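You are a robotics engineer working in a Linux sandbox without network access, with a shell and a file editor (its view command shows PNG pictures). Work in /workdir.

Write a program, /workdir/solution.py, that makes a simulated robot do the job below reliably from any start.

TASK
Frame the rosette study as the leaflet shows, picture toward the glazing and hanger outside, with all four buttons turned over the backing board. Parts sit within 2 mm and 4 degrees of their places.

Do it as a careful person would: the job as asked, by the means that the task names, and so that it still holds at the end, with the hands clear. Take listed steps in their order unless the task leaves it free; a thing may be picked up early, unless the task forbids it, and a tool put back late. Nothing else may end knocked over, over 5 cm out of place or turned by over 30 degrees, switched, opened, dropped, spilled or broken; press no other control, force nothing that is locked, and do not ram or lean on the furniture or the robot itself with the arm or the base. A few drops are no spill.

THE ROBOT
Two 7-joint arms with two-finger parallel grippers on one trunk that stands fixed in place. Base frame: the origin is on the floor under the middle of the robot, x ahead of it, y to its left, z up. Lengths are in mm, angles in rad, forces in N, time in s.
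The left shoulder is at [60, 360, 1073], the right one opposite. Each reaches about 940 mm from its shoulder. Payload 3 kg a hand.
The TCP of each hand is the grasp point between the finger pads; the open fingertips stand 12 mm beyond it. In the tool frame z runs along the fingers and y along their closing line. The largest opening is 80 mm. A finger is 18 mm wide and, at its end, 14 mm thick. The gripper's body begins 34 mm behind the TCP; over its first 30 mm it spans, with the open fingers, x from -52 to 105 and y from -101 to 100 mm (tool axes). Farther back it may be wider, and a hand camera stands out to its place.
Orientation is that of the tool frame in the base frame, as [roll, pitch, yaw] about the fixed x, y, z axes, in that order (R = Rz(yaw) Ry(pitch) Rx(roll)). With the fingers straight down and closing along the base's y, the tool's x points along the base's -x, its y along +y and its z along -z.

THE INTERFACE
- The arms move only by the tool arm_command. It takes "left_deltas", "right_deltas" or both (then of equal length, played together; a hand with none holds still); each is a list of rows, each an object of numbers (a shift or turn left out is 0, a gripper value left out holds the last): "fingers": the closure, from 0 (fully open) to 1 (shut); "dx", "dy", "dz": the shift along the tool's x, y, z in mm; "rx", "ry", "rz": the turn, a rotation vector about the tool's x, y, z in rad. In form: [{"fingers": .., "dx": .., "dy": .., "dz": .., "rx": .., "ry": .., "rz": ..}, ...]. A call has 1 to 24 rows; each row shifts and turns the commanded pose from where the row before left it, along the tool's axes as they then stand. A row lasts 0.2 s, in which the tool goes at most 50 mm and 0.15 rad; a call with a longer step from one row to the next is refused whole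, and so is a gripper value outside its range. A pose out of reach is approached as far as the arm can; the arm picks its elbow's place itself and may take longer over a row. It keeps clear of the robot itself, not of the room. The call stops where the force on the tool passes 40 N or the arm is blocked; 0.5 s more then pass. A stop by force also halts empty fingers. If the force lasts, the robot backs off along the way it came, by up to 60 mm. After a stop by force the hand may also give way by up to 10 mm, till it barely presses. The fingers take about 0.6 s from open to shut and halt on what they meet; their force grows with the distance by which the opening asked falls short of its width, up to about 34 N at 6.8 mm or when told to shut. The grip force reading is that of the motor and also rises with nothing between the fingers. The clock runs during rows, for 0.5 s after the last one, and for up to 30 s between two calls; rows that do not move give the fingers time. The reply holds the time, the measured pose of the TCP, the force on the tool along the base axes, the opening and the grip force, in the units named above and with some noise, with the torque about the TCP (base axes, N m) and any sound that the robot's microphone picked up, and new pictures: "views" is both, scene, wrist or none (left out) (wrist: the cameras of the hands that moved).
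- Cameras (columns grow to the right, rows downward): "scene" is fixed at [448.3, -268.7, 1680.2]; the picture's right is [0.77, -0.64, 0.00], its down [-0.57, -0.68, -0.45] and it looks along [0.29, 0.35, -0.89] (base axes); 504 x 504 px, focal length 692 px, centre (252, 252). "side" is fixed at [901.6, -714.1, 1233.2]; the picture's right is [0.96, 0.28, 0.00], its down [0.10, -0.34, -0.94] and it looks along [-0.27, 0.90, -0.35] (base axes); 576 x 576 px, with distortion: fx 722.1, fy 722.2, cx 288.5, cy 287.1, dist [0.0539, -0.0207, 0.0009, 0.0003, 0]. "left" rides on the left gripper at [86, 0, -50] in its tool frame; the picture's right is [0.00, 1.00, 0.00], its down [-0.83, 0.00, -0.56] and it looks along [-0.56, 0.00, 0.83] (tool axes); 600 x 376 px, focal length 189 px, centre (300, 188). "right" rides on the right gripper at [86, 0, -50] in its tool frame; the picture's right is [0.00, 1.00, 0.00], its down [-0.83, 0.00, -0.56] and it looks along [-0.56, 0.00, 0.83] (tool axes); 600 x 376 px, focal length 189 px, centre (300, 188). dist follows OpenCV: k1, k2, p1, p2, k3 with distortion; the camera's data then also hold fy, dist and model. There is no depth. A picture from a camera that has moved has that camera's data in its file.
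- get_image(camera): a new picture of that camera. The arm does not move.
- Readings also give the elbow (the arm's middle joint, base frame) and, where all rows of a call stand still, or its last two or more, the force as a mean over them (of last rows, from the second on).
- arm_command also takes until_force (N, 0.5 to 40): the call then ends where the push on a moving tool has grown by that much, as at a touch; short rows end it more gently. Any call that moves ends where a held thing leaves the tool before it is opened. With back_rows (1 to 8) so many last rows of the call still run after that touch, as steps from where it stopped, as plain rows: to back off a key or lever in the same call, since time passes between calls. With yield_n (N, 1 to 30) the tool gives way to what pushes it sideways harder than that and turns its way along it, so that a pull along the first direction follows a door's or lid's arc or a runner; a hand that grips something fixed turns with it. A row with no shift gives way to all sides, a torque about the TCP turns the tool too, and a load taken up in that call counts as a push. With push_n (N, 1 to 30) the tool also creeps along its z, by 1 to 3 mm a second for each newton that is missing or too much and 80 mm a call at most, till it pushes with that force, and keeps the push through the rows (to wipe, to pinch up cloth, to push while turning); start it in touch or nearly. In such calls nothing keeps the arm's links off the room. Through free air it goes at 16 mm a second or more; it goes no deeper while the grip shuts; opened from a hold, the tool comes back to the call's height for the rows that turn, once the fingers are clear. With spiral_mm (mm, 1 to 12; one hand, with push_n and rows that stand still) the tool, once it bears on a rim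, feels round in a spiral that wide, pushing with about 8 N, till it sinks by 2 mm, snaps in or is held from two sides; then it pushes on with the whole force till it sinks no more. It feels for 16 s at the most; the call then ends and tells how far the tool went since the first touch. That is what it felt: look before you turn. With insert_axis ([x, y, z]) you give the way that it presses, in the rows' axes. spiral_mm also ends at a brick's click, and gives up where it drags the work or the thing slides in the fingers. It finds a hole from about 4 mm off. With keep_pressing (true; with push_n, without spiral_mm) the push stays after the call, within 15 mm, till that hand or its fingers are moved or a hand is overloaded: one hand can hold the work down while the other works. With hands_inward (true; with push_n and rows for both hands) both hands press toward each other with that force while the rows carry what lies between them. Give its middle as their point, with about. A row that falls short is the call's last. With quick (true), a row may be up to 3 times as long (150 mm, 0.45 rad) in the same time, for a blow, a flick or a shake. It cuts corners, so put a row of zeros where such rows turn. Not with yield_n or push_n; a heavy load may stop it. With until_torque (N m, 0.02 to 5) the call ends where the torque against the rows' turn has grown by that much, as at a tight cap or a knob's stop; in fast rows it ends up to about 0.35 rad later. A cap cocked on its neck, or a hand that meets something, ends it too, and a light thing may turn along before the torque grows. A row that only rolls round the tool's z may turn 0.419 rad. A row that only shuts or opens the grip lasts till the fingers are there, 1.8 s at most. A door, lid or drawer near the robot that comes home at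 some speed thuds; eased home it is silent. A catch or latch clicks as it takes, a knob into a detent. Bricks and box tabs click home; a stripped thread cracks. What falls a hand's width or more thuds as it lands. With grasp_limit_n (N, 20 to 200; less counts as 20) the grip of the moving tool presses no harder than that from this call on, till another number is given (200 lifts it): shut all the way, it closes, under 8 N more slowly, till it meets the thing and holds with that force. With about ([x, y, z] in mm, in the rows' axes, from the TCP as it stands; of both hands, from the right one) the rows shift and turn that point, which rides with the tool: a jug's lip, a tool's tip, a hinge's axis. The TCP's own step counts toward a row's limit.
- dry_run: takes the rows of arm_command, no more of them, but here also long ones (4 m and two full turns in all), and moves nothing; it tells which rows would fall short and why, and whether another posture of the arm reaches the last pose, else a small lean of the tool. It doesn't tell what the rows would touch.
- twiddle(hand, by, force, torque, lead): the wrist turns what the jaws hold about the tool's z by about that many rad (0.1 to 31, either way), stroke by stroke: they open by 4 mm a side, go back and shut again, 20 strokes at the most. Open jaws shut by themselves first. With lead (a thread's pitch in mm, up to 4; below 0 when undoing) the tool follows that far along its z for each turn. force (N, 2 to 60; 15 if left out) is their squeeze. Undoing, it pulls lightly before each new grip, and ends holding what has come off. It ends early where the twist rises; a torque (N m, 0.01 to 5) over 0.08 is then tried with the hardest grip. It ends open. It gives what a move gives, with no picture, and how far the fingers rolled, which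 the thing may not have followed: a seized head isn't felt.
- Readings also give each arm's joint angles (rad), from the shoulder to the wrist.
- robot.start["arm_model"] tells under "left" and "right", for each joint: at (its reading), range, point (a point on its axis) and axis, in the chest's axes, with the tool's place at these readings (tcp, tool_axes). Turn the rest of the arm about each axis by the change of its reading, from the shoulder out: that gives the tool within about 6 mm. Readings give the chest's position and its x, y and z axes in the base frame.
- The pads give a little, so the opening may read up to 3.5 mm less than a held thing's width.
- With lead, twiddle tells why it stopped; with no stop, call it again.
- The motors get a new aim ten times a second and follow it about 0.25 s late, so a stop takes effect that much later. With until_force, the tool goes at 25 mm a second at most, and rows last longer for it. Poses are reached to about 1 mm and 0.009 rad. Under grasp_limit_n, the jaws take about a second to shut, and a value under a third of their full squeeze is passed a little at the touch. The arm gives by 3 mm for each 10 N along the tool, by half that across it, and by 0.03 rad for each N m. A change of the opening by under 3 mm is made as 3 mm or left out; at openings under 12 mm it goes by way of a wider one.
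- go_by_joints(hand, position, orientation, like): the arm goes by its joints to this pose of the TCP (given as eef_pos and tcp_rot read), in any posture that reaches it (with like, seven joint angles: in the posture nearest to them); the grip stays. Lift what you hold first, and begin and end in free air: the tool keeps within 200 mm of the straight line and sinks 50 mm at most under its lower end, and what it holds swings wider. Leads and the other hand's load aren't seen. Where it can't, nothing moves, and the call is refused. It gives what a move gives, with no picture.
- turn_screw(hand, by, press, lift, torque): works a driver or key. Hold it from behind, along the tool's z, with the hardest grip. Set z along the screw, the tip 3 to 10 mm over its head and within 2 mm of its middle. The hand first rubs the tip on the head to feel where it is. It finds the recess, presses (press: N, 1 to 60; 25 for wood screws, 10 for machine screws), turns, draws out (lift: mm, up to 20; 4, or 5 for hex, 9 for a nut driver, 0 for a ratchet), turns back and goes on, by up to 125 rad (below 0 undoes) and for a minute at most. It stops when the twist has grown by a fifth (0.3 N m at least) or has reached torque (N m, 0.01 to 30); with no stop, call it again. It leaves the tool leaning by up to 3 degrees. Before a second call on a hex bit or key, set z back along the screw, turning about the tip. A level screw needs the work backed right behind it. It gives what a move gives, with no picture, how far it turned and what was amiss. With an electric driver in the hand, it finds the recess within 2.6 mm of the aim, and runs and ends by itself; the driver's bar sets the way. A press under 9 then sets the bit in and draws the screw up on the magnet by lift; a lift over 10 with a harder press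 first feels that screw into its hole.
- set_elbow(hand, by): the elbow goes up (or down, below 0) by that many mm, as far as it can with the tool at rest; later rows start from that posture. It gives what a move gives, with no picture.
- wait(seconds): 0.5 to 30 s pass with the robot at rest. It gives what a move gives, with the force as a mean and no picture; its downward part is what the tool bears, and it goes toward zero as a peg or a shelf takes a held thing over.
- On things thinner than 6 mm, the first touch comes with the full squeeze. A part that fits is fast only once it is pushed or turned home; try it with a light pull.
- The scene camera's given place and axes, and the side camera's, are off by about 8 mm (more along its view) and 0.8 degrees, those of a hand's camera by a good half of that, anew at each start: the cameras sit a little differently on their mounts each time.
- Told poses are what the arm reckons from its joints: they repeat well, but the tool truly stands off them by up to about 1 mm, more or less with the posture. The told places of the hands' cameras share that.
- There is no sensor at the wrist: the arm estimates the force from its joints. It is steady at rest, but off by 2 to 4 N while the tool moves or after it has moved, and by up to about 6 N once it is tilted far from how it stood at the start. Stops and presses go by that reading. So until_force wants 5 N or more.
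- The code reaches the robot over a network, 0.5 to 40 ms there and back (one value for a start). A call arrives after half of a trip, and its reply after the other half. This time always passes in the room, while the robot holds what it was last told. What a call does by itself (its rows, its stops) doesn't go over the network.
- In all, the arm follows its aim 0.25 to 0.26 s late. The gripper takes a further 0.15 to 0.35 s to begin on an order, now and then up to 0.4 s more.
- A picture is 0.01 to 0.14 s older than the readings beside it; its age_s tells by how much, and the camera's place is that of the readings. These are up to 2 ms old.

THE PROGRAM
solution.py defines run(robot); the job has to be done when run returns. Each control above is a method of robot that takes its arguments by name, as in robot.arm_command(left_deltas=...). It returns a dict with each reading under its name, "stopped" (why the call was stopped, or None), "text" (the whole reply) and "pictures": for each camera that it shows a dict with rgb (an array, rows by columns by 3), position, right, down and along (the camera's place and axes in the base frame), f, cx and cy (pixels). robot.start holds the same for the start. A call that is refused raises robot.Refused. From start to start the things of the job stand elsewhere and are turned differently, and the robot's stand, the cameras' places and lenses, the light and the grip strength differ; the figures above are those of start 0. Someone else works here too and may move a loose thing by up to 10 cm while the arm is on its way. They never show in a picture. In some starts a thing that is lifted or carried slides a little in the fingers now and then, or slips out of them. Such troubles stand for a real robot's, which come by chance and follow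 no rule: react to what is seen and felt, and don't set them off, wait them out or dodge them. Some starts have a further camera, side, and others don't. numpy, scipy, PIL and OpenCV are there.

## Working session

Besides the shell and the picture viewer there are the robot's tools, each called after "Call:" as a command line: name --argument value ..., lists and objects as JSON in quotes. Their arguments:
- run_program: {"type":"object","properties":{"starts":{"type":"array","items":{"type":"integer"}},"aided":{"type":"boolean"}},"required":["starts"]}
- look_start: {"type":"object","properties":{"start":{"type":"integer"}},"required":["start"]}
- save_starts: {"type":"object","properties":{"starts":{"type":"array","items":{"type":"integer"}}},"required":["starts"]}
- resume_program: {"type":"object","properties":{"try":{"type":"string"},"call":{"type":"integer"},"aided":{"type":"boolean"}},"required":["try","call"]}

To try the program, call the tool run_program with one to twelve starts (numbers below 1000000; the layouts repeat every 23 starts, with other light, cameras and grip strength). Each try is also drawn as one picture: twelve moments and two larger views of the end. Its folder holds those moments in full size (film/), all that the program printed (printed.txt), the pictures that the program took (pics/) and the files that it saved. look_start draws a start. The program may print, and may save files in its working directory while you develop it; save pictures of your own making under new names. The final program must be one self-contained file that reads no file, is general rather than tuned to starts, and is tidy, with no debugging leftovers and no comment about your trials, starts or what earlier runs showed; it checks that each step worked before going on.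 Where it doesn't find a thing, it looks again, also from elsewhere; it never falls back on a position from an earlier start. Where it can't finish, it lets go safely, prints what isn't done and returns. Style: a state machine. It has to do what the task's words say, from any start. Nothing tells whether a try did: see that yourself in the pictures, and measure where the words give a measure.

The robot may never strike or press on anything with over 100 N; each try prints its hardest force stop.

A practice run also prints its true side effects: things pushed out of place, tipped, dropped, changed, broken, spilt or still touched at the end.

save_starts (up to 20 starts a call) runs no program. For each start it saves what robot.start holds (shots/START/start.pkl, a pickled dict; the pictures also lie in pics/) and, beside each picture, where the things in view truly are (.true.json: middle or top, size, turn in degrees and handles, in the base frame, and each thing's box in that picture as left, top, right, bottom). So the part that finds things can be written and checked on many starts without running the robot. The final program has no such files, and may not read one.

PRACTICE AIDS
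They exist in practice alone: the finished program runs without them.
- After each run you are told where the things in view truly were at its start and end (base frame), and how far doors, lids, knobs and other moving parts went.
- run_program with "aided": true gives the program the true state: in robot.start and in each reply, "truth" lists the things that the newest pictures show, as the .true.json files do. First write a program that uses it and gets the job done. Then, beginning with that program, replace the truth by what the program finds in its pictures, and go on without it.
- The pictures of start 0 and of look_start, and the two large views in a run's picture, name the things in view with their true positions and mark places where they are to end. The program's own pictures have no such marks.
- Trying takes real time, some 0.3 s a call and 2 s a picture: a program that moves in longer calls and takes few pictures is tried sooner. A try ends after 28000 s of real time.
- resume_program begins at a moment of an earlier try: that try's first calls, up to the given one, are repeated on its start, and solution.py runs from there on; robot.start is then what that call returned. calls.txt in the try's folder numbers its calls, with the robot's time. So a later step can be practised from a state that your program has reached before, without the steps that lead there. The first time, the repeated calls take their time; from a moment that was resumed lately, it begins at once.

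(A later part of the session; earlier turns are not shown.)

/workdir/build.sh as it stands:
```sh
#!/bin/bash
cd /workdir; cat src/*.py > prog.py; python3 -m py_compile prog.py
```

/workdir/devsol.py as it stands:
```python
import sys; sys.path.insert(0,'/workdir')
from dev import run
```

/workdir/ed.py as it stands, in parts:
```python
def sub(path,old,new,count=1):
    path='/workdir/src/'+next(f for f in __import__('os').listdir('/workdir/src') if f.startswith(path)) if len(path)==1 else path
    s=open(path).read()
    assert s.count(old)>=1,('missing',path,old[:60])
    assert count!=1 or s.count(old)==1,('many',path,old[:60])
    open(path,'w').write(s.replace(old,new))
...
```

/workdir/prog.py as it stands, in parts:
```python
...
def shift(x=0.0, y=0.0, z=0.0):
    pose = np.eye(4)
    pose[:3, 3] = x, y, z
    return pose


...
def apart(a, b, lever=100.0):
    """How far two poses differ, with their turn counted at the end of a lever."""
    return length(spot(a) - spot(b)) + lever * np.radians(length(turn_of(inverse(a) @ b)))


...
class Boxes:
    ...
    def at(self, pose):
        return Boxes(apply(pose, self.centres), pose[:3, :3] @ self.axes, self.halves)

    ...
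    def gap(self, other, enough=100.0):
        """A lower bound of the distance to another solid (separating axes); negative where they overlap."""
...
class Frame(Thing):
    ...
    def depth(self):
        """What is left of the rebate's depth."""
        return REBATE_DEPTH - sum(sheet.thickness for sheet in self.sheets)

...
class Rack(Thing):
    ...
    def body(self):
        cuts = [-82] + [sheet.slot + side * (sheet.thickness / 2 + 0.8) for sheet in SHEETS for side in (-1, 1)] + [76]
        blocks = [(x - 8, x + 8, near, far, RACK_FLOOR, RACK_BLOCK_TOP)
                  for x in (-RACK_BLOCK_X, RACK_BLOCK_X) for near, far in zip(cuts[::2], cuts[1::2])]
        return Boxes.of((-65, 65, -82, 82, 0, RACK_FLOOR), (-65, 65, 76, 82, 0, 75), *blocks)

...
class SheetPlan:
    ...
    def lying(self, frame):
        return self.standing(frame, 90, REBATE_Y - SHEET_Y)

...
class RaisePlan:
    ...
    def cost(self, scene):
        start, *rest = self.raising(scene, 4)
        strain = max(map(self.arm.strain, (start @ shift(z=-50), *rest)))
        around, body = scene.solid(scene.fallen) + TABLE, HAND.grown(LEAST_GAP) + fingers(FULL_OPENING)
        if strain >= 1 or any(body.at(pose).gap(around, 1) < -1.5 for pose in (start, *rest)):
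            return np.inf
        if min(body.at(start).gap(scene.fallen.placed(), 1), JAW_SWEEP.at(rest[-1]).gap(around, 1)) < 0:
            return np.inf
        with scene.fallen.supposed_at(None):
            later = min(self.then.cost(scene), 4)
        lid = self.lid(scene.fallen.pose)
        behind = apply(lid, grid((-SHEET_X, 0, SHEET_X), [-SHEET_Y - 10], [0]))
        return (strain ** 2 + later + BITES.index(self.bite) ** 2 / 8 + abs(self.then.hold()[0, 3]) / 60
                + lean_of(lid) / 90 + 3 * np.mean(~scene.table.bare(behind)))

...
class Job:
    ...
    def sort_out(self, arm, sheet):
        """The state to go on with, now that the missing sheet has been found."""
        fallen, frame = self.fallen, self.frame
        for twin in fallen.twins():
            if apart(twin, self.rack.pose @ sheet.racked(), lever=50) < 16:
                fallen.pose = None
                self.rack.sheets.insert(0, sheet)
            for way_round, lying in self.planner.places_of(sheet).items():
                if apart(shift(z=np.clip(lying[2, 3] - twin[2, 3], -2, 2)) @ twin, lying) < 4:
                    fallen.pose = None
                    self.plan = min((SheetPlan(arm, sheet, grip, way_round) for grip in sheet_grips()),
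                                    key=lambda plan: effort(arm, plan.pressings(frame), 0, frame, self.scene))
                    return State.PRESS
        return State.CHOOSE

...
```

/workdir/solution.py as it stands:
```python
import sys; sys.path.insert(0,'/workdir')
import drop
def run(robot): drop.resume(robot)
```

```bash
cd /workdir && for r in 025_start10 026_start13 027_start17; do echo == $r; cut -c1-230 runs/$r/out.txt; done
```

```text
== 025_start10
[  0   110] RECOVER 
[  1   111] SEEK 
[  6   114] NOTE fallen 0.72 [ 487.7 -587.1  841. ] yaw -84 tilt 68 true [487.0, -588.0, 841.0] yaw -83.0 tilt 112 z [792.0, 891.0]
[ 11   121] NOTE fallen 0.73 [ 487.4 -587.6  841.2] yaw -83 tilt 68 true [487.0, -588.0, 841.0] yaw -83.0 tilt 112 z [792.0, 891.0]
[ 11   121]   see  rack 0.82 moved 1.6 err [ 0.   0.1  0.  -0.2]
[ 11   121] TIP_UP window mount right u0 g0 h0 up0 bite(30, 20) 42.5
[ 16   139]   touch short -0.4 False [0.4, 0.1, -0.1]
[ 27   146] NOTE tr [0,0,81] y0 t112 f[55,106] | [0,0,81] y0 t112 f[59,109] | [-1,1,82] y0 t111 f[60,109] | [-1,3,82] y0 t109 f[63,109] | [-1,6,83] y0 t106 f[67,108] | [0,8,84] y0 t104 f[70,107]
[ 30   150] CARRY 
[ 34   158]   see frame 0.84 moved 1.0 err [-1.   0.  -0.   0.3]
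[ 34   158] STAND 
[ 37   162]   trim left [ 0.5  0.4  0.4 -0.  -0.3  0.2]
[ 38   165]   touch short 4.1 True [0.6, 1.1, 0.0]
[ 42   170]   see frame 0.88 moved 0.9 err [-1.2 -0.4  0.   0.6]
[ 42   170]   sheet 0.70 at [ 469.6 -282.9  810.5] true [470.0, -284.0, 811.0] yaw 78.0 tilt 50 z [769.0, 852.0]
[ 42   170]   leaning [-0.3 -6.4  0.1]
[ 42   170] LOWER 
[ 45   178] PRESS 
[ 49   180]   see frame 0.86 moved 1.5 err [-1.3 -0.4  0.1  0.3]
[ 51   185]   touch short 3.1 True [0.8, -0.1, 0.8]
[ 54   190]   touch short 3.3 True [-0.3, -0.4, -0.2]
[ 56   192] real 127s cpu 10s
== 026_start13
[  0    53] RECOVER 
[  1    54] SEEK 
[  6    56] NOTE fallen 0.83 [803.2 -94.4 841.1] yaw -30 tilt 65 true [803.0, -95.0, 840.0] yaw -31.0 tilt 115 z [792.0, 889.0]
[ 11    63] NOTE fallen 0.87 [803.6 -94.3 840.8] yaw -31 tilt 64 true [803.0, -95.0, 840.0] yaw -31.0 tilt 115 z [792.0, 889.0]
[ 11    63]   see  rack 0.76 moved 3.1 err [-0.4  1.3 -0.   0.6]
[ 11    63] TIP_UP glazing pane right u0 g-15 h0 up0 bite(30, 20) 42.5
[ 16    80]   touch short 0.8 False [0.6, -0.9, 0.3]
[ 27    86] NOTE tr [0,1,80] y-0 t115 f[-27,108] | [0,1,80] y-0 t115 f[-23,111] | [0,2,81] y-0 t115 f[-22,113] | [0,3,81] y-0 t113 f[-19,114] | [0,5,82] y-0 t111 f[64,114] | [0,7,83] y-0 t109 f[67,113]
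[ 30    91] CARRY 
[ 34    97]   see frame 0.92 moved 0.5 err [-1.6 -0.4 -0.  -0.2]
[ 34    97] STAND 
[ 37   101]   trim left [ 0.3 -0.2  0.   0.4  0.1 -0.3]
[ 38   104]   touch short 9.6 True [0.3, 0.3, 0.6]
[ 42   108]   see frame 0.92 moved 0.4 err [-1.3 -0.7 -0.  -0.2]
[ 42   108]   sheet 0.55 at [614.3 107.5 811. ] true [622.0, 108.0, 809.0] yaw 53.0 tilt 51 z [767.0, 851.0]
[ 42   108]   leaning [-12.2   0.2   4.9]
[ 47   115]   touch short 0.7 False [0.5, -1.0, 2.8]
[ 51   118]   see frame 0.91 moved 13.6 err [-1.3 -0.6  0.   0.6]
[ 51   118]   sheet 0.84 at [625.2 122.1 806.3] true [624.0, 120.0, 806.0] yaw 54.0 tilt 46 z [767.0, 845.0]
[ 51   118]   leaning [-0.2 -2.2  0.2]
[ 51   118] LOWER 
[ 54   127] PRESS 
[ 58   129]   see frame 0.92 moved 2.4 err [-1.4  0.1  0.   0.1]
[ 60   134]   touch short 3.5 True [-1.4, -0.1, 2.3]
[ 63   140]   touch short 3.2 True [0.1, 0.2, 1.2]
[ 65   142] real 143s cpu 9s
== 027_start17
[  0   234] RECOVER 
[  2   236] SEEK 
[  2   236] NOTE unwind left [-1.77, 0.199, 1.946, 2.634, -0.148, 0.176, -1.201]
[  9   248] NOTE fallen 0.85 [560.3 193.8 780.5] yaw -80 tilt 3 true [560.0, 194.0, 781.0] yaw -80.0 tilt 3 z [774.0, 788.0]
[ 14   254] NOTE fallen 0.91 [560.3 193.7 780.9] yaw -80 tilt 4 true [560.0, 194.0, 781.0] yaw -80.0 tilt 3 z [774.0, 788.0]
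[ 14   254]   see frame 0.79 moved 0.6 err [-0.  -0.9  0.   1. ]
[ 14   254] SLIDE left yaw90 by [ 10.1 -12.3   4.7   3.3   1.8   2.1]
[ 19   268]   touch short 9.1 True [-0.9, -0.5, 1.4]
[ 21   272] SEEK 
[ 26   274] NOTE fallen 0.84 [574.2 186.2 776.2] yaw -82 tilt 0 true [573.0, 186.0, 777.0] yaw -82.0 tilt 0 z [774.0, 779.0]
[ 31   280] NOTE fallen 0.90 [574.  186.2 776.6] yaw -82 tilt 0 true [573.0, 186.0, 777.0] yaw -82.0 tilt 0 z [774.0, 779.0]
[ 31   280]   see frame 0.80 moved 0.4 err [ 0.  -1.2  0.   1. ]
[ 31   280] PRESS 
[ 35   286]   see frame 0.79 moved 1.5 err [-0.6 -1.2  0.   0.5]
[ 37   290]   touch short 3.8 True [-1.5, -1.7, -0.1]
[ 40   295]   touch short 3.7 True [-1.1, -1.1, 0.6]
[ 42   297] real 80s cpu 10s
```

Call:
resume_program --try "024_start19" --call 101 --aided true

```text
start 19: the program ran to its end; ended at 240 s after 56 calls; force stops 0; side effects: none; picture: runs/028_start19/film.png
truly, at the start (base frame, mm): picture frame middle [442.0, -304.0, 769.0], turned -94.0 degrees; glazing pane middle [381.0, -644.0, 821.0], turned -73.0 degrees; window mount middle [417.0, -633.0, 821.0], turned -73.0 degrees; rosette study middle [450.0, -623.0, 821.0], turned -73.0 degrees; backing board middle [486.0, -613.0, 821.0], turned -73.0 degrees; right turn button middle [447.0, -393.0, 782.0], turned to 0.0 degrees (shut 0.0, open 90.0); framing rack middle [438.0, -627.0, 797.0], turned -73.0 degrees; left turn button middle [438.0, -216.0, 782.0], turned to 0.0 degrees (shut 0.0, open 90.0); front turn button middle [376.0, -310.0, 782.0], turned to 0.0 degrees (shut 0.0, open 90.0); back turn button middle [508.0, -299.0, 782.0], turned to 0.0 degrees (shut 0.0, open 90.0); framing leaflet middle [665.0,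 -305.0, 893.0], turned -90.0 degrees; flower painting middle [743.0, -620.0, 761.0], its own corners [[664.0, -538.0, 762.0], [675.0, -706.0, 763.0], [820.0, -700.0, 762.0], [814.0, -535.0, 762.0]], 100% lying open; brush drawer middle [496.0, -260.0, 648.0], slid to 0.0 (shut 0.0, open 300.0); blank sheet middle [430.0, -860.0, 760.0], its own corners [[349.0, -783.0, 761.0], [361.0, -948.0, 761.0], [511.0, -937.0, 761.0], [499.0, -772.0, 761.0]], 100% lying open
truly, at the end (base frame, mm): picture frame middle [438.0, -305.0, 769.0], turned -95.0 degrees; glazing pane middle [437.0, -305.0, 768.0], turned 85.0 degrees; window mount middle [437.0, -305.0, 771.0], turned 85.0 degrees; rosette study middle [437.0, -305.0, 773.0], turned 85.0 degrees; backing board middle [482.0, -613.0, 821.0], turned -72.0 degrees; left turn button middle [435.0, -216.0, 782.0], turned to 0.0 degrees (shut 0.0, open 90.0); back turn button middle [504.0, -300.0, 782.0], turned to 0.0 degrees (shut 0.0, open 90.0); front turn button middle [371.0, -309.0, 782.0], turned to 0.0 degrees (shut 0.0, open 90.0); right turn button middle [440.0, -393.0, 782.0], turned to 0.0 degrees (shut 0.0, open 90.0); brush drawer middle [496.0, -260.0, 648.0], slid to 0.0 (shut 0.0, open 300.0); framing leaflet middle [665.0, -305.0, 893.0], turned -90.0 degrees; framing rack middle [438.0, -627.0, 797.0], turned -72.0 degrees
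truly, parts that move: right turn button turns from 0 (shut) to 90 (open) degrees: 0 at the start, 0 to 0 on the way, 0 at the end; left turn button turns from 0 (shut) to 90 (open) degrees: 0 at the start, 0 to 0 on the way, 0 at the end; front turn button turns from 0 (shut) to 90 (open) degrees: 0 at the start, 0 to 0 on the way, 0 at the end; back turn button turns from 0 (shut) to 90 (open) degrees: 0 at the start, 0 to 0 on the way, 0 at the end; brush drawer slides from 0 (shut) to 300 (open) mm: 0 at the start, 0 to 0 on the way, 0 at the end; mixing flap turns from 0 (shut) to 180 (open) degrees: 180 at the start, 180 to 180 on the way, 180 at the end
```

Call:
resume_program --try "024_start16" --call 34 --aided true

```text
start 16: the program ran to its end; ended at 205 s after 108 calls; force stops 0; side effects: none; picture: runs/029_start16/film.png
truly, at the start (base frame, mm): picture frame middle [507.0, 163.0, 769.0], turned -88.0 degrees; glazing pane middle [496.0, -145.0, 821.0], turned -79.0 degrees; window mount middle [533.0, -138.0, 821.0], turned -79.0 degrees; rosette study middle [567.0, -131.0, 821.0], turned -79.0 degrees; backing board middle [603.0, -124.0, 821.0], turned -79.0 degrees; framing leaflet middle [762.0, 191.0, 893.0], turned -88.0 degrees; back turn button middle [572.0, 175.0, 782.0], turned to 0.0 degrees (shut 0.0, open 90.0); framing rack middle [555.0, -133.0, 797.0], turned -79.0 degrees; paper towel middle [770.0, -295.0, 760.0], its own corners [[717.0, -214.0, 761.0], [690.0, -351.0, 760.0], [823.0, -377.0, 760.0], [849.0, -239.0, 761.0]], 100% lying open; blank sheet middle [530.0, -360.0, 760.0], its own corners [[449.0, -283.0, 761.0], [461.0, -448.0, 761.0], [610.0, -437.0, 761.0], [599.0, -273.0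, 761.0]], 100% lying open; left turn button middle [494.0, 251.0, 782.0], turned to 0.0 degrees (shut 0.0, open 90.0); mixing flap middle [790.0, -365.0, 772.0], turned to 180.0 degrees (shut 0.0, open 180.0); right turn button middle [519.0, 75.0, 782.0], turned to 0.0 degrees (shut 0.0, open 90.0); front turn button middle [441.0, 151.0, 782.0], turned to 0.0 degrees (shut 0.0, open 90.0); bronze pan middle [861.0, -275.0, 767.0], turned -90.0 degrees; copper pan middle [861.0, -291.0, 767.0], turned -90.0 degrees
truly, at the end (base frame, mm): picture frame middle [504.0, 163.0, 769.0], turned -88.0 degrees; glazing pane middle [503.0, 163.0, 768.0], turned -88.0 degrees; window mount middle [532.0, -137.0, 821.0], turned -81.0 degrees; rosette study middle [566.0, -132.0, 821.0], turned -81.0 degrees; backing board middle [602.0, -126.0, 821.0], turned -81.0 degrees; right turn button middle [517.0, 75.0, 782.0], turned to 0.0 degrees (shut 0.0, open 90.0); front turn button middle [438.0, 150.0, 782.0], turned to 0.0 degrees (shut 0.0, open 90.0); back turn button middle [569.0, 175.0, 782.0], turned to 0.0 degrees (shut 0.0, open 90.0); left turn button middle [490.0, 250.0, 782.0], turned to 0.0 degrees (shut 0.0, open 90.0); brush drawer middle [596.0, 240.0, 648.0], slid to 0.0 (shut 0.0, open 300.0); framing leaflet middle [762.0, 191.0, 893.0], turned -88.0 degrees; framing rack middle [554.0, -134.0, 797.0], turned -81.0 degrees; flower painting middle [843.0, -120.0, 761.0], its own corners [[764.0, -38.0, 762.0], [775.0, -207.0, 763.0], [920.0, -200.0, 762.0], [914.0, -35.0, 762.0]], 100% lying open
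truly, parts that move: back turn button turns from 0 (shut) to 90 (open) degrees: 0 at the start, 0 to 0 on the way, 0 at the end; left turn button turns from 0 (shut) to 90 (open) degrees: 0 at the start, 0 to 0 on the way, 0 at the end; mixing flap turns from 0 (shut) to 180 (open) degrees: 180 at the start, 180 to 180 on the way, 180 at the end; right turn button turns from 0 (shut) to 90 (open) degrees: 0 at the start, 0 to 0 on the way, 0 at the end; front turn button turns from 0 (shut) to 90 (open) degrees: 0 at the start, 0 to 0 on the way, 0 at the end; brush drawer slides from 0 (shut) to 300 (open) mm: 0 at the start, 0 to 0 on the way, 0 at the end
press: the glazing pane doesn't lie flat
```

Call:
resume_program --try "016_start28" --call 30 --aided true

```text
start 28: the program ran to its end; ended at 167 s after 81 calls; force stops 0; side effects: none; picture: runs/030_start28/film.png
truly, at the start (base frame, mm): picture frame middle [486.0, -218.0, 769.0], turned -155.0 degrees; glazing pane middle [443.0, -499.0, 821.0], turned -72.0 degrees; window mount middle [479.0, -487.0, 821.0], turned -72.0 degrees; rosette study middle [511.0, -476.0, 821.0], turned -72.0 degrees; backing board middle [547.0, -465.0, 821.0], turned -72.0 degrees; front turn button middle [448.0, -162.0, 782.0], turned to 0.0 degrees (shut 0.0, open 90.0); left turn button middle [561.0, -171.0, 782.0], turned to 0.0 degrees (shut 0.0, open 90.0); right turn button middle [411.0, -265.0, 782.0], turned to 0.0 degrees (shut 0.0, open 90.0); back turn button middle [523.0, -273.0, 782.0], turned to 0.0 degrees (shut 0.0, open 90.0); framing rack middle [499.0, -480.0, 797.0], turned -72.0 degrees; framing leaflet middle [726.0, -258.0, 893.0], turned -90.0 degrees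; brush drawer middle [546.0, -210.0, 648.0], slid to 0.0 (shut 0.0, open 300.0); blank sheet middle [480.0, -810.0, 760.0], its own corners [[399.0, -733.0, 761.0], [411.0, -898.0, 761.0], [560.0, -887.0, 761.0], [549.0, -723.0, 761.0]], 100% lying open
truly, at the end (base frame, mm): picture frame middle [486.0, -218.0, 769.0], turned -155.0 degrees; glazing pane middle [485.0, -218.0, 768.0], turned -154.0 degrees; window mount middle [479.0, -487.0, 821.0], turned -72.0 degrees; rosette study middle [511.0, -476.0, 821.0], turned -72.0 degrees; backing board middle [547.0, -465.0, 821.0], turned -72.0 degrees; front turn button middle [448.0, -163.0, 782.0], turned to 0.0 degrees (shut 0.0, open 90.0); back turn button middle [523.0, -273.0, 782.0], turned to 0.0 degrees (shut 0.0, open 90.0); left turn button middle [561.0, -171.0, 782.0], turned to 0.0 degrees (shut 0.0, open 90.0); right turn button middle [410.0, -265.0, 782.0], turned to 0.0 degrees (shut 0.0, open 90.0); framing leaflet middle [726.0, -258.0, 893.0], turned -90.0 degrees; brush drawer middle [546.0, -210.0, 648.0], slid to 0.0 (shut 0.0, open 300.0); framing rack middle [500.0, -480.0, 797.0], turned -72.0 degrees
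truly, parts that move: front turn button turns from 0 (shut) to 90 (open) degrees: 0 at the start, 0 to 0 on the way, 0 at the end; left turn button turns from 0 (shut) to 90 (open) degrees: 0 at the start, 0 to 0 on the way, 0 at the end; right turn button turns from 0 (shut) to 90 (open) degrees: 0 at the start, 0 to 0 on the way, 0 at the end; back turn button turns from 0 (shut) to 90 (open) degrees: 0 at the start, 0 to 0 on the way, 0 at the end; brush drawer slides from 0 (shut) to 300 (open) mm: 0 at the start, 0 to 0 on the way, 0 at the end; mixing flap turns from 0 (shut) to 180 (open) degrees: 180 at the start, 180 to 180 on the way, 180 at the end
tip_up: the fingers shut to 0.0 mm, which isn't the glazing pane
choose: the next step is out of reach
choose: the next step is out of reach
choose: the next step is out of reach
```

Call:
resume_program --try "016_start15" --call 189 --aided true

```text
start 15: the program ran to its end; ended at 462 s after 126 calls; force stops 0; side effects: none; picture: runs/031_start15/film.png
truly, at the start (base frame, mm): picture frame middle [570.0, 173.0, 769.0], turned 34.0 degrees; glazing pane middle [735.0, -60.0, 821.0], turned -75.0 degrees; window mount middle [771.0, -50.0, 821.0], turned -75.0 degrees; rosette study middle [804.0, -41.0, 821.0], turned -75.0 degrees; backing board middle [840.0, -32.0, 821.0], turned -75.0 degrees; back turn button middle [525.0, 222.0, 782.0], turned to 0.0 degrees (shut 0.0, open 90.0); right turn button middle [637.0, 230.0, 782.0], turned to 0.0 degrees (shut 0.0, open 90.0); left turn button middle [503.0, 115.0, 782.0], turned to 0.0 degrees (shut 0.0, open 90.0); front turn button middle [616.0, 124.0, 782.0], turned to 0.0 degrees (shut 0.0, open 90.0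); framing leaflet middle [756.0, 325.0, 893.0], turned -45.0 degrees; brush drawer middle [605.0, 238.0, 648.0], slid to 0.0 (shut 0.0, open 300.0)
truly, at the end (base frame, mm): picture frame middle [576.0, 184.0, 769.0], turned 31.0 degrees; glazing pane middle [576.0, 184.0, 768.0], turned 31.0 degrees; window mount middle [576.0, 185.0, 771.0], turned 31.0 degrees; rosette study middle [577.0, 185.0, 773.0], turned 31.0 degrees; backing board middle [577.0, 173.0, 781.0], turned 35.0 degrees; front turn button middle [619.0, 133.0, 782.0], turned to 0.0 degrees (shut 0.0, open 90.0); back turn button middle [534.0, 236.0, 782.0], turned to 0.0 degrees (shut 0.0, open 90.0); right turn button middle [647.0, 238.0, 782.0], turned to 0.0 degrees (shut 0.0, open 90.0); left turn button middle [506.0, 131.0, 782.0], turned to 0.0 degrees (shut 0.0, open 90.0); brush drawer middle [605.0, 238.0, 648.0], slid to 0.0 (shut 0.0, open 300.0); framing leaflet middle [756.0, 325.0, 893.0], turned -45.0 degrees; framing rack middle [755.0, -34.0, 797.0], turned -76.0 degrees
truly, parts that move: back turn button turns from 0 (shut) to 90 (open) degrees: 0 at the start, 0 to 0 on the way, 0 at the end; right turn button turns from 0 (shut) to 90 (open) degrees: 0 at the start, 0 to 0 on the way, 0 at the end; left turn button turns from 0 (shut) to 90 (open) degrees: 0 at the start, 0 to 0 on the way, 0 at the end; front turn button turns from 0 (shut) to 90 (open) degrees: 0 at the start, 0 to 0 on the way, 0 at the end; brush drawer slides from 0 (shut) to 300 (open) mm: 0 at the start, 0 to 0 on the way, 0 at the end
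tip_up: the fingers shut to 0.0 mm, which isn't the backing board
tip_up: the fingers shut to 0.0 mm, which isn't the backing board
tip_up: the fingers shut to 0.0 mm, which isn't the backing board
```

Call:
resume_program --try "016_start22" --call 159 --aided true

```text
start 22: the program ran to its end; ended at 436 s after 163 calls; force stops 0; side effects: none; picture: runs/032_start22/film.png
truly, at the start (base frame, mm): picture frame middle [736.0, 130.0, 769.0], turned -112.0 degrees; glazing pane middle [710.0, -114.0, 821.0], turned -105.0 degrees; window mount middle [746.0, -123.0, 821.0], turned -105.0 degrees; rosette study middle [780.0, -132.0, 821.0], turned -105.0 degrees; backing board middle [815.0, -142.0, 821.0], turned -105.0 degrees; front turn button middle [671.0, 145.0, 782.0], turned to 0.0 degrees (shut 0.0, open 90.0); left turn button middle [759.0, 215.0, 782.0], turned to 0.0 degrees (shut 0.0, open 90.0); blank sheet middle [730.0, -360.0, 760.0], its own corners [[649.0, -283.0, 761.0], [661.0, -448.0, 761.0], [811.0, -437.0, 761.0], [799.0, -272.0, 761.0]], 100% lying open; framing rack middle [768.0, -129.0, 797.0], turned -105.0 degrees; right turn button middle [713.0, 45.0, 782.0], turned to 0.0 degrees (shut 0.0, open 90.0); back turn button middle [801.0, 115.0, 782.0], turned to 0.0 degrees (shut 0.0, open 90.0); framing leaflet middle [965.0, 195.0, 893.0], turned -90.0 degrees
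truly, at the end (base frame, mm): picture frame middle [700.0, 90.0, 769.0], turned -112.0 degrees; glazing pane middle [700.0, 90.0, 768.0], turned -112.0 degrees; window mount middle [700.0, 89.0, 771.0], turned -112.0 degrees; rosette study middle [700.0, 89.0, 773.0], turned -112.0 degrees; backing board middle [692.0, 51.0, 788.0], turned -129.0 degrees; back turn button middle [765.0, 74.0, 782.0], turned to 0.0 degrees (shut 0.0, open 90.0); left turn button middle [724.0, 175.0, 782.0], turned to 0.0 degrees (shut 0.0, open 90.0); right turn button middle [675.0, 5.0, 782.0], turned to -0.0 degrees (shut 0.0, open 90.0); front turn button middle [635.0, 106.0, 782.0], turned to 0.0 degrees (shut 0.0, open 90.0); framing leaflet middle [965.0, 195.0, 893.0], turned -90.0 degrees; framing rack middle [773.0, -131.0, 797.0], turned -105.0 degrees; brush drawer middle [796.0, 240.0, 648.0], slid to 0.0 (shut 0.0, open 300.0); flower painting middle [1043.0, -120.0, 761.0], its own corners [[964.0, -38.0, 762.0], [975.0, -206.0, 763.0], [1120.0, -200.0, 762.0], [1114.0, -35.0, 762.0]], 100% lying open; kneaded eraser middle [1164.0, 59.0, 766.0]
truly, parts that move: front turn button turns from 0 (shut) to 90 (open) degrees: 0 at the start, 0 to 0 on the way, 0 at the end; left turn button turns from 0 (shut) to 90 (open) degrees: 0 at the start, 0 to 0 on the way, 0 at the end; right turn button turns from 0 (shut) to 90 (open) degrees: 0 at the start, 0 to 0 on the way, -0 at the end; back turn button turns from 0 (shut) to 90 (open) degrees: 0 at the start, 0 to 0 on the way, 0 at the end; brush drawer slides from 0 (shut) to 300 (open) mm: 0 at the start, 0 to 0 on the way, 0 at the end; mixing flap turns from 0 (shut) to 180 (open) degrees: 180 at the start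, 180 to 180 on the way, 180 at the end
tip_up: the fingers shut to 0.0 mm, which isn't the backing board
tip_up: the fingers shut to 0.0 mm, which isn't the backing board
tip_up: the fingers shut to 0.0 mm, which isn't the backing board
tip_up: the fingers shut to 0.0 mm, which isn't the backing board
tip_up: the fingers shut to 0.0 mm, which isn't the backing board
```

```bash
cd /workdir && for r in 029_start16 030_start28 031_start15 032_start22; do echo == $r; grep -E "TIP_UP|SLIDE|NOTE tr|PRINT|touch|NOTE fallen|leaning" runs/$r/out.txt | awk '/NOTE fallen/{l=$0;next} {if(l)print l; l=""; print}' | cut -c1-250; done
```

```text
== 029_start16
[ 12    67] NOTE fallen 0.89 [ 474.2 -136.6  793.5] yaw -79 tilt 0 true [474.0, -136.0, 793.0] yaw -79.0 tilt 180 z [792.0, 795.0]
[ 27    89] TIP_UP glazing pane left u0 g0 h0 up180 bite(30, 20) 42.5
[ 32   106]   touch short 1.5 False [-0.3, -2.3, 0.7]
[ 43   115] NOTE tr [-1,0,33] y0 t180 f[-46,12] | [-1,0,33] y0 t180 f[-43,16] | [0,1,39] y0 t173 f[-43,29] | [0,3,48] y0 t163 f[-40,48] | [1,9,61] y0 t148 f[-30,71] | [0,17,71] y0 t133 f[-14,93]
[ 53   129]   touch short 0.7 False [1.5, 0.3, 3.2]
[ 57   134]   leaning [ 1.4 -6.6  0.2]
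[ 66   148]   touch short 12.7 True [0.9, -0.8, 2.6]
[ 67   149]   touch short 12.7 True [0.3, -0.2, 3.2]
[ 68   150]   touch short 12.6 True [-0.2, -0.1, 3.7]
[ 69   151] PRINT press: the glazing pane doesn't lie flat
[ 80   164] NOTE fallen 0.91 [507.  163.  774.1] yaw -87 tilt 6 true [507.0, 163.0, 774.0] yaw -87.0 tilt 6 z [767.0, 781.0]
[ 80   164] SLIDE left yaw90 by [-0.4  4.5  5.3 -6.1  0.   1.1]
[ 85   177]   touch short 9.3 True [0.6, -0.7, 1.8]
[ 97   188] NOTE fallen 0.92 [502.8 163.7 769.4] yaw -88 tilt 1 true [503.0, 163.0, 768.0] yaw -88.0 tilt 0 z [767.0, 769.0]
[103   197]   touch short 3.6 True [0.7, 0.1, 0.9]
[106   203]   touch short 3.7 True [1.0, -0.2, 1.3]
== 030_start28
[ 12    68] NOTE fallen 0.90 [ 487.1 -198.4  782.7] yaw -154 tilt 15 true [487.0, -199.0, 783.0] yaw -154.0 tilt 15 z [760.0, 806.0]
[ 12    68] TIP_UP glazing pane right u0 g15 h0 up180 bite(20, 7) 42.5
[ 17    84]   touch short 0.7 False [1.1, 0.7, 0.6]
[ 28    91] NOTE tr [0,1,23] y-0 t15 f[-53,25] | [0,1,23] y-0 t15 f[-50,29] | [1,6,20] y1 t4 f[-47,37] | [1,6,20] y1 t4 f[-41,48] | [1,6,20] y1 t4 f[-30,61] | [1,6,20] y1 t4 f[-15,72]
[ 30    93] PRINT tip_up: the fingers shut to 0.0 mm, which isn't the glazing pane
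[ 42   106] NOTE fallen 0.91 [ 488.5 -203.4  780. ] yaw -153 tilt 4 true [489.0, -204.0, 780.0] yaw -153.0 tilt 4 z [773.0, 787.0]
[ 42   106] SLIDE right yaw0 by [  9.3 -11.7  10.8   3.    2.3   1.8]
[ 47   119]   touch short 8.8 True [2.3, 1.1, 0.6]
[ 59   132] NOTE fallen 0.83 [ 490.5 -215.9  766.6] yaw -154 tilt 3 true [485.0, -218.0, 768.0] yaw -154.0 tilt 0 z [767.0, 769.0]
[ 59   132] PRINT choose: the next step is out of reach
[ 70   149] NOTE fallen 0.79 [ 490.4 -215.9  763.3] yaw -155 tilt 7 true [485.0, -218.0, 768.0] yaw -154.0 tilt 0 z [767.0, 769.0]
[ 70   149] PRINT choose: the next step is out of reach
[ 81   167] NOTE fallen 0.81 [ 490.3 -215.4  767.7] yaw -154 tilt 3 true [485.0, -218.0, 768.0] yaw -154.0 tilt 0 z [767.0, 769.0]
[ 81   167] PRINT choose: the next step is out of reach
== 031_start15
[ 12   310] NOTE fallen 0.90 [583.3 159.1 785.6] yaw 35 tilt 8 true [583.0, 161.0, 786.0] yaw 35.0 tilt 8 z [774.0, 798.0]
[ 12   310] TIP_UP backing board left u-21 g0 h0 up0 bite(25, 12) 42.5
[ 17   326]   touch short 3.2 False [-0.1, -1.0, 4.1]
[ 28   333] NOTE tr [1,2,26] y-0 t8 f[-52,20] | [1,3,26] y-0 t8 f[-48,22] | [1,7,26] y-1 t8 f[-46,30] | [0,8,26] y-1 t8 f[-40,42] | [0,8,26] y-1 t8 f[-29,59] | [0,8,26] y-1 t8 f[-14,74]
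[ 30   336] PRINT tip_up: the fingers shut to 0.0 mm, which isn't the backing board
[ 42   348] NOTE fallen 0.91 [579.8 164.7 785.3] yaw 34 tilt 8 true [579.0, 166.0, 786.0] yaw 34.0 tilt 8 z [774.0, 797.0]
[ 42   348] TIP_UP backing board left u0 g0 h0 up0 bite(20, 7) 42.5
[ 47   364]   touch short 1.9 False [0.9, 0.6, -0.5]
[ 58   371] NOTE tr [0,1,26] y-0 t8 f[-54,22] | [0,1,26] y-0 t8 f[-51,26] | [1,5,25] y1 t8 f[-49,33] | [1,5,25] y1 t8 f[-42,43] | [1,5,25] y1 t8 f[-30,58] | [1,5,25] y1 t8 f[-14,72]
[ 60   373] PRINT tip_up: the fingers shut to 0.0 mm, which isn't the backing board
[ 72   386] NOTE fallen 0.91 [578.6 167.1 785. ] yaw 35 tilt 8 true [578.0, 169.0, 785.0] yaw 35.0 tilt 8 z [774.0, 797.0]
[ 72   386] TIP_UP backing board left u0 g0 h0 up0 bite(20, 7) 55
[ 77   402]   touch short 2.3 False [0.9, 0.8, 0.7]
[ 88   408] NOTE tr [1,2,25] y0 t8 f[-54,22] | [1,2,25] y0 t8 f[-51,25] | [1,4,21] y0 t3 f[-49,29] | [1,4,21] y0 t3 f[-45,36] | [1,4,21] y0 t3 f[-37,46] | [1,4,21] y0 t3 f[-27,57]
[ 90   411] PRINT tip_up: the fingers shut to 0.0 mm, which isn't the backing board
[102   423] NOTE fallen 0.91 [577.7 169.6 780.3] yaw 35 tilt 3 true [577.0, 171.0, 781.0] yaw 35.0 tilt 3 z [774.0, 788.0]
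[102   423] SLIDE left yaw0 by [  7.5 -11.4   4.5   2.8   1.6   4.6]
[107   433]   touch short 11.0 True [1.2, 0.8, 1.5]
[119   449] NOTE fallen 0.91 [577.8 169.8 780.6] yaw 35 tilt 3 true [577.0, 172.0, 781.0] yaw 35.0 tilt 3 z [774.0, 788.0]
[119   449] SLIDE left yaw0 by [  7.1 -11.1   4.8   2.5   1.7   4.5]
[124   459]   touch short 11.4 True [0.2, 0.5, -0.2]
== 032_start22
[ 13   253] NOTE fallen 0.89 [687.1  57.9 787.6] yaw -128 tilt 10 true [685.0, 58.0, 788.0] yaw -128.0 tilt 10 z [774.0, 802.0]
[ 13   253] TIP_UP backing board left u-42 g0 h180 up0 bite(20, 7) 42.5
[ 20   272]   touch short 15.3 True [-0.9, -0.9, 2.4]
[ 21   273]   touch short 14.8 True [0.1, -2.0, 2.5]
[ 22   275]   touch short 14.8 True [0.2, -1.4, 2.7]
[ 33   282] NOTE tr [1,-2,28] y0 t10 f[-57,19] | [1,-1,28] y0 t10 f[-54,20] | [1,-1,28] y0 t10 f[-54,27] | [1,-1,28] y0 t10 f[-50,39] | [1,-1,28] y0 t10 f[-36,59] | [1,-1,28] y0 t10 f[-14,78]
[ 35   285] PRINT tip_up: the fingers shut to 0.0 mm, which isn't the backing board
[ 47   300] NOTE fallen 0.92 [688.   56.2 787.8] yaw -128 tilt 10 true [686.0, 58.0, 788.0] yaw -128.0 tilt 10 z [774.0, 802.0]
[ 47   300] TIP_UP backing board left u-42 g-15 h180 up0 bite(20, 7) 42.5
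[ 52   310]   touch short 15.4 True [-0.3, -0.3, 2.1]
[ 53   312]   touch short 15.0 True [-0.4, 1.1, 1.9]
[ 54   313]   touch short 14.9 True [-0.5, 0.1, 2.3]
[ 65   321] NOTE tr [0,-1,28] y0 t10 f[-57,21] | [1,1,28] y-1 t10 f[-54,21] | [1,1,28] y-1 t10 f[-54,29] | [1,1,28] y-1 t10 f[-50,41] | [1,1,28] y-1 t10 f[-37,61] | [1,1,28] y-1 t10 f[-14,80]
[ 67   323] PRINT tip_up: the fingers shut to 0.0 mm, which isn't the backing board
[ 79   337] NOTE fallen 0.90 [690.   53.7 787.4] yaw -128 tilt 10 true [688.0, 55.0, 788.0] yaw -129.0 tilt 10 z [774.0, 802.0]
[ 79   337] TIP_UP backing board left u-42 g-15 h180 up0 bite(20, 7) 55
[ 84   348]   touch short 15.9 True [0.1, -0.3, 1.3]
[ 85   350]   touch short 15.6 True [-0.4, -0.7, 1.5]
[ 86   351]   touch short 15.6 True [-0.2, 0.2, 1.8]
[ 97   357] NOTE tr [0,-2,28] y0 t10 f[-58,21] | [0,-1,28] y-1 t10 f[-54,22] | [0,-1,28] y-1 t10 f[-55,26] | [0,-1,28] y-1 t10 f[-52,32] | [0,-1,28] y-1 t10 f[-43,48] | [0,-1,28] y-1 t10 f[-26,64]
[ 99   360] PRINT tip_up: the fingers shut to 0.0 mm, which isn't the backing board
[111   374] NOTE fallen 0.91 [691.2  52.4 787.3] yaw -129 tilt 10 true [689.0, 54.0, 788.0] yaw -129.0 tilt 10 z [774.0, 802.0]
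[111   374] TIP_UP backing board left u-42 g0 h180 up0 bite(20, 7) 55
[116   385]   touch short 15.2 True [0.8, -1.1, 0.7]
[117   386]   touch short 14.8 True [0.3, -0.5, 1.0]
[118   388]   touch short 14.5 True [0.6, -0.5, 1.6]
[129   394] NOTE tr [-1,-2,28] y-0 t10 f[-56,19] | [0,-1,28] y-0 t10 f[-53,20] | [0,-1,28] y-0 t10 f[-53,24] | [0,-1,28] y-0 t10 f[-50,30] | [0,-1,28] y-0 t10 f[-41,45] | [0,-1,28] y-0 t10 f[-25,62]
[131   397] PRINT tip_up: the fingers shut to 0.0 mm, which isn't the backing board
[143   411] NOTE fallen 0.92 [692.3  51.6 787.4] yaw -129 tilt 10 true [690.0, 53.0, 788.0] yaw -129.0 tilt 10 z [774.0, 802.0]
[143   411] TIP_UP backing board left u-59 g0 h180 up0 bite(20, 7) 42.5
[148   423]   touch short 16.0 True [0.7, 0.2, 0.7]
[149   424]   touch short 15.5 True [0.0, -0.3, 1.0]
[150   425]   touch short 15.4 True [-0.8, 0.1, 1.6]
[161   433] NOTE tr [0,-2,28] y-0 t10 f[-57,19] | [1,0,28] y-0 t10 f[-54,20] | [1,0,28] y-0 t10 f[-54,27] | [1,0,28] y-0 t10 f[-50,40] | [1,0,28] y-0 t10 f[-36,59] | [1,0,28] y-0 t10 f[-13,79]
[163   436] PRINT tip_up: the fingers shut to 0.0 mm, which isn't the backing board
```

```bash
cd /workdir && sed -n 1,14p runs/032_start22/out.txt | cut -c1-200; ls runs/032_start22 | head -30; ls runs/032_start22/pics | head -30; cat mont.py
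```

```text
[  0   240] RECOVER 
[  3   243] SEEK 
[  8   247] NOTE fallen 0.83 [687.   58.1 787.8] yaw -128 tilt 10 true [685.0, 58.0, 788.0] yaw -128.0 tilt 10 z [774.0, 802.0]
[ 13   253] NOTE fallen 0.89 [687.1  57.9 787.6] yaw -128 tilt 10 true [685.0, 58.0, 788.0] yaw -128.0 tilt 10 z [774.0, 802.0]
[ 13   253]   see frame 0.80 moved 0.7 err [-0.8  0.9 -0.  -0.1]
[ 13   253] TIP_UP backing board left u-42 g0 h180 up0 bite(20, 7) 42.5
[ 20   272]   touch short 15.3 True [-0.9, -0.9, 2.4]
[ 21   273]   touch short 14.8 True [0.1, -2.0, 2.5]
[ 22   275]   touch short 14.8 True [0.2, -1.4, 2.7]
[ 33   282] NOTE tr [1,-2,28] y0 t10 f[-57,19] | [1,-1,28] y0 t10 f[-54,20] | [1,-1,28] y0 t10 f[-54,27] | [1,-1,28] y0 t10 f[-50,39] | [1,-1,28] y0 t10 f[-36,59] | [1,-1,28] y0 t10 f[-14,78]
[ 35   285] PRINT tip_up: the fingers shut to 0.0 mm, which isn't the backing board
[ 35   285] RECOVER 
[ 37   288] SEEK 
[ 42   294] NOTE fallen 0.83 [687.7  56.1 788.1] yaw -128 tilt 10 true [686.0, 58.0, 788.0] yaw -128.0 tilt 10 z [774.0, 802.0]
calls.txt
d008.jpg
d013.jpg
d042.jpg
d047.jpg
d074.jpg
d079.jpg
d106.jpg
d111.jpg
d138.jpg
d143.jpg
film
film.png
joints.pkl
log.pkl
out.txt
pics
printed.txt
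solution.py
194_right.json
194_right.png
196_right.json
196_right.png
200_right.json
200_right.png
202_right.json
202_right.png
213_left.json
213_left.png
215_left.json
215_left.png
217_left.json
217_left.png
219_left.json
219_left.png
221_left.json
221_left.png
224_left.json
224_left.png
231_left.json
231_left.png
233_left.json
233_left.png
237_left.json
237_left.png
239_left.json
239_left.png
247_left.json
247_left.png
import sys, cv2, numpy as np
def mont(files,out,cols=2,s=1.6):
    ims=[]
    for f in files:
        im=cv2.imread(f) if isinstance(f,str) else f
        im=cv2.resize(im,None,fx=s,fy=s,interpolation=cv2.INTER_CUBIC)
        if isinstance(f,str): cv2.putText(im,f.split('/')[-1],(5,20),0,0.6,(0,255,255),2)
        ims.append(im)
    H=max(i.shape[0] for i in ims); W=max(i.shape[1] for i in ims)
    ims=[cv2.copyMakeBorder(i,0,H-i.shape[0],0,W-i.shape[1],0) for i in ims]
    while len(ims)%cols: ims.append(np.zeros_like(ims[0]))
    cv2.imwrite(out,np.vstack([np.hstack(ims[i:i+cols]) for i in range(0,len(ims),cols)]))
if __name__=='__main__':
    mont(sys.argv[4:],sys.argv[1],int(sys.argv[2]),float(sys.argv[3]))
```

```bash
cd /workdir && r=runs/032_start22; python3 mont.py v/a.png 2 1.0 $r/pics/196_right.png $r/pics/202_right.png $r/pics/213_left.png $r/pics/217_left.png
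```

```text
(no output)
```

View /workdir/v/a.png

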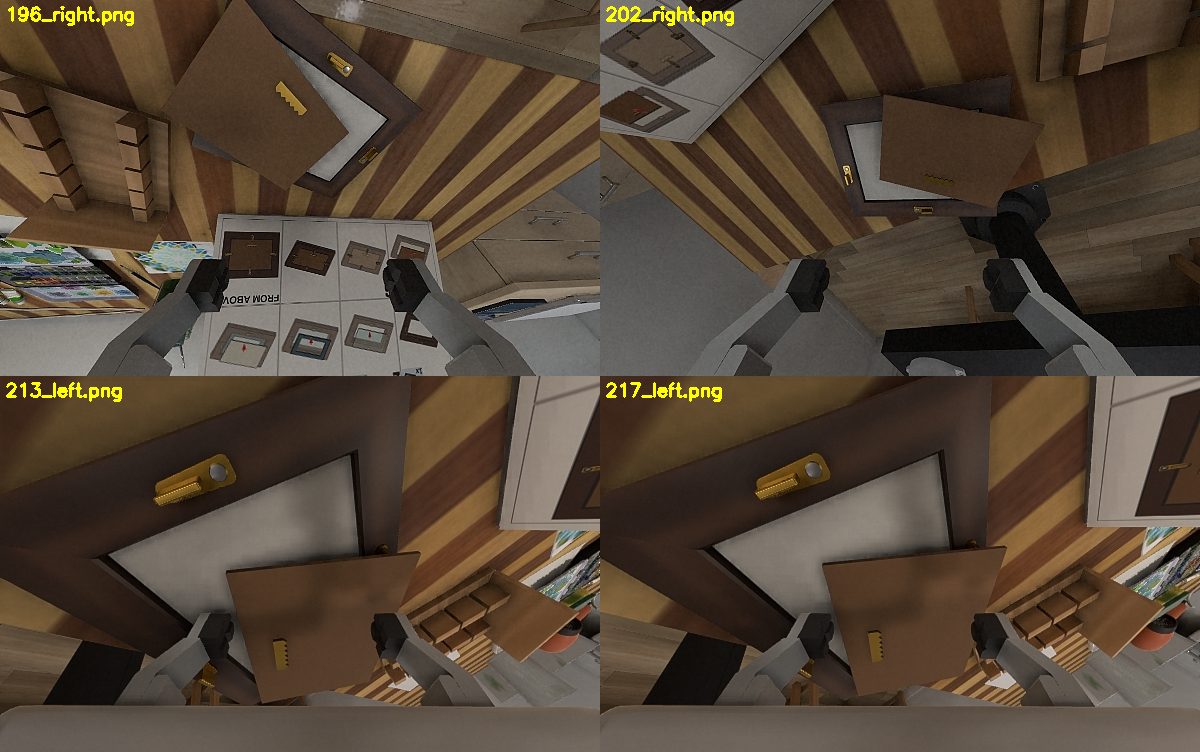

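```bash
cd /workdir && cat ed.py && python3 - <<'E'
from ed import *
sub('f','if strain >= 1 or any(body.at(pose).gap(around, 1) < -1.5 for pose in (start, *rest)):','if strain >= 1 or any(body.at(shift(z=3) @ pose).gap(around, 2) < 1.5 for pose in (start, *rest)):')
sub('g','''                if apart(shift(z=np.clip(lying[2, 3] - twin[2, 3], -2, 2)) @ twin, lying) < 4:
''','''                if apart(twin, lying, lever=50) < 16 and twin[2, 3] < lying[2, 3] + frame.depth() / 3:
''')
E
./build.sh; cp devsol.py solution.py
```

```text
def sub(path,old,new,count=1):
    path='/workdir/src/'+next(f for f in __import__('os').listdir('/workdir/src') if f.startswith(path)) if len(path)==1 else path
    s=open(path).read()
    assert s.count(old)>=1,('missing',path,old[:60])
    assert count!=1 or s.count(old)==1,('many',path,old[:60])
    open(path,'w').write(s.replace(old,new))
def between(path,start,end,new):
    """replace from start (inclusive) up to end (exclusive)"""
    path='/workdir/src/'+next(f for f in __import__('os').listdir('/workdir/src') if f.startswith(path)) if len(path)==1 else path
    s=open(path).read(); assert s.count(start)==1,(s.count(start),start)
    i=s.index(start); j=s.index(end,i+1) if end else len(s)
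    open(path,'w').write(s[:i]+new+s[j:])
```

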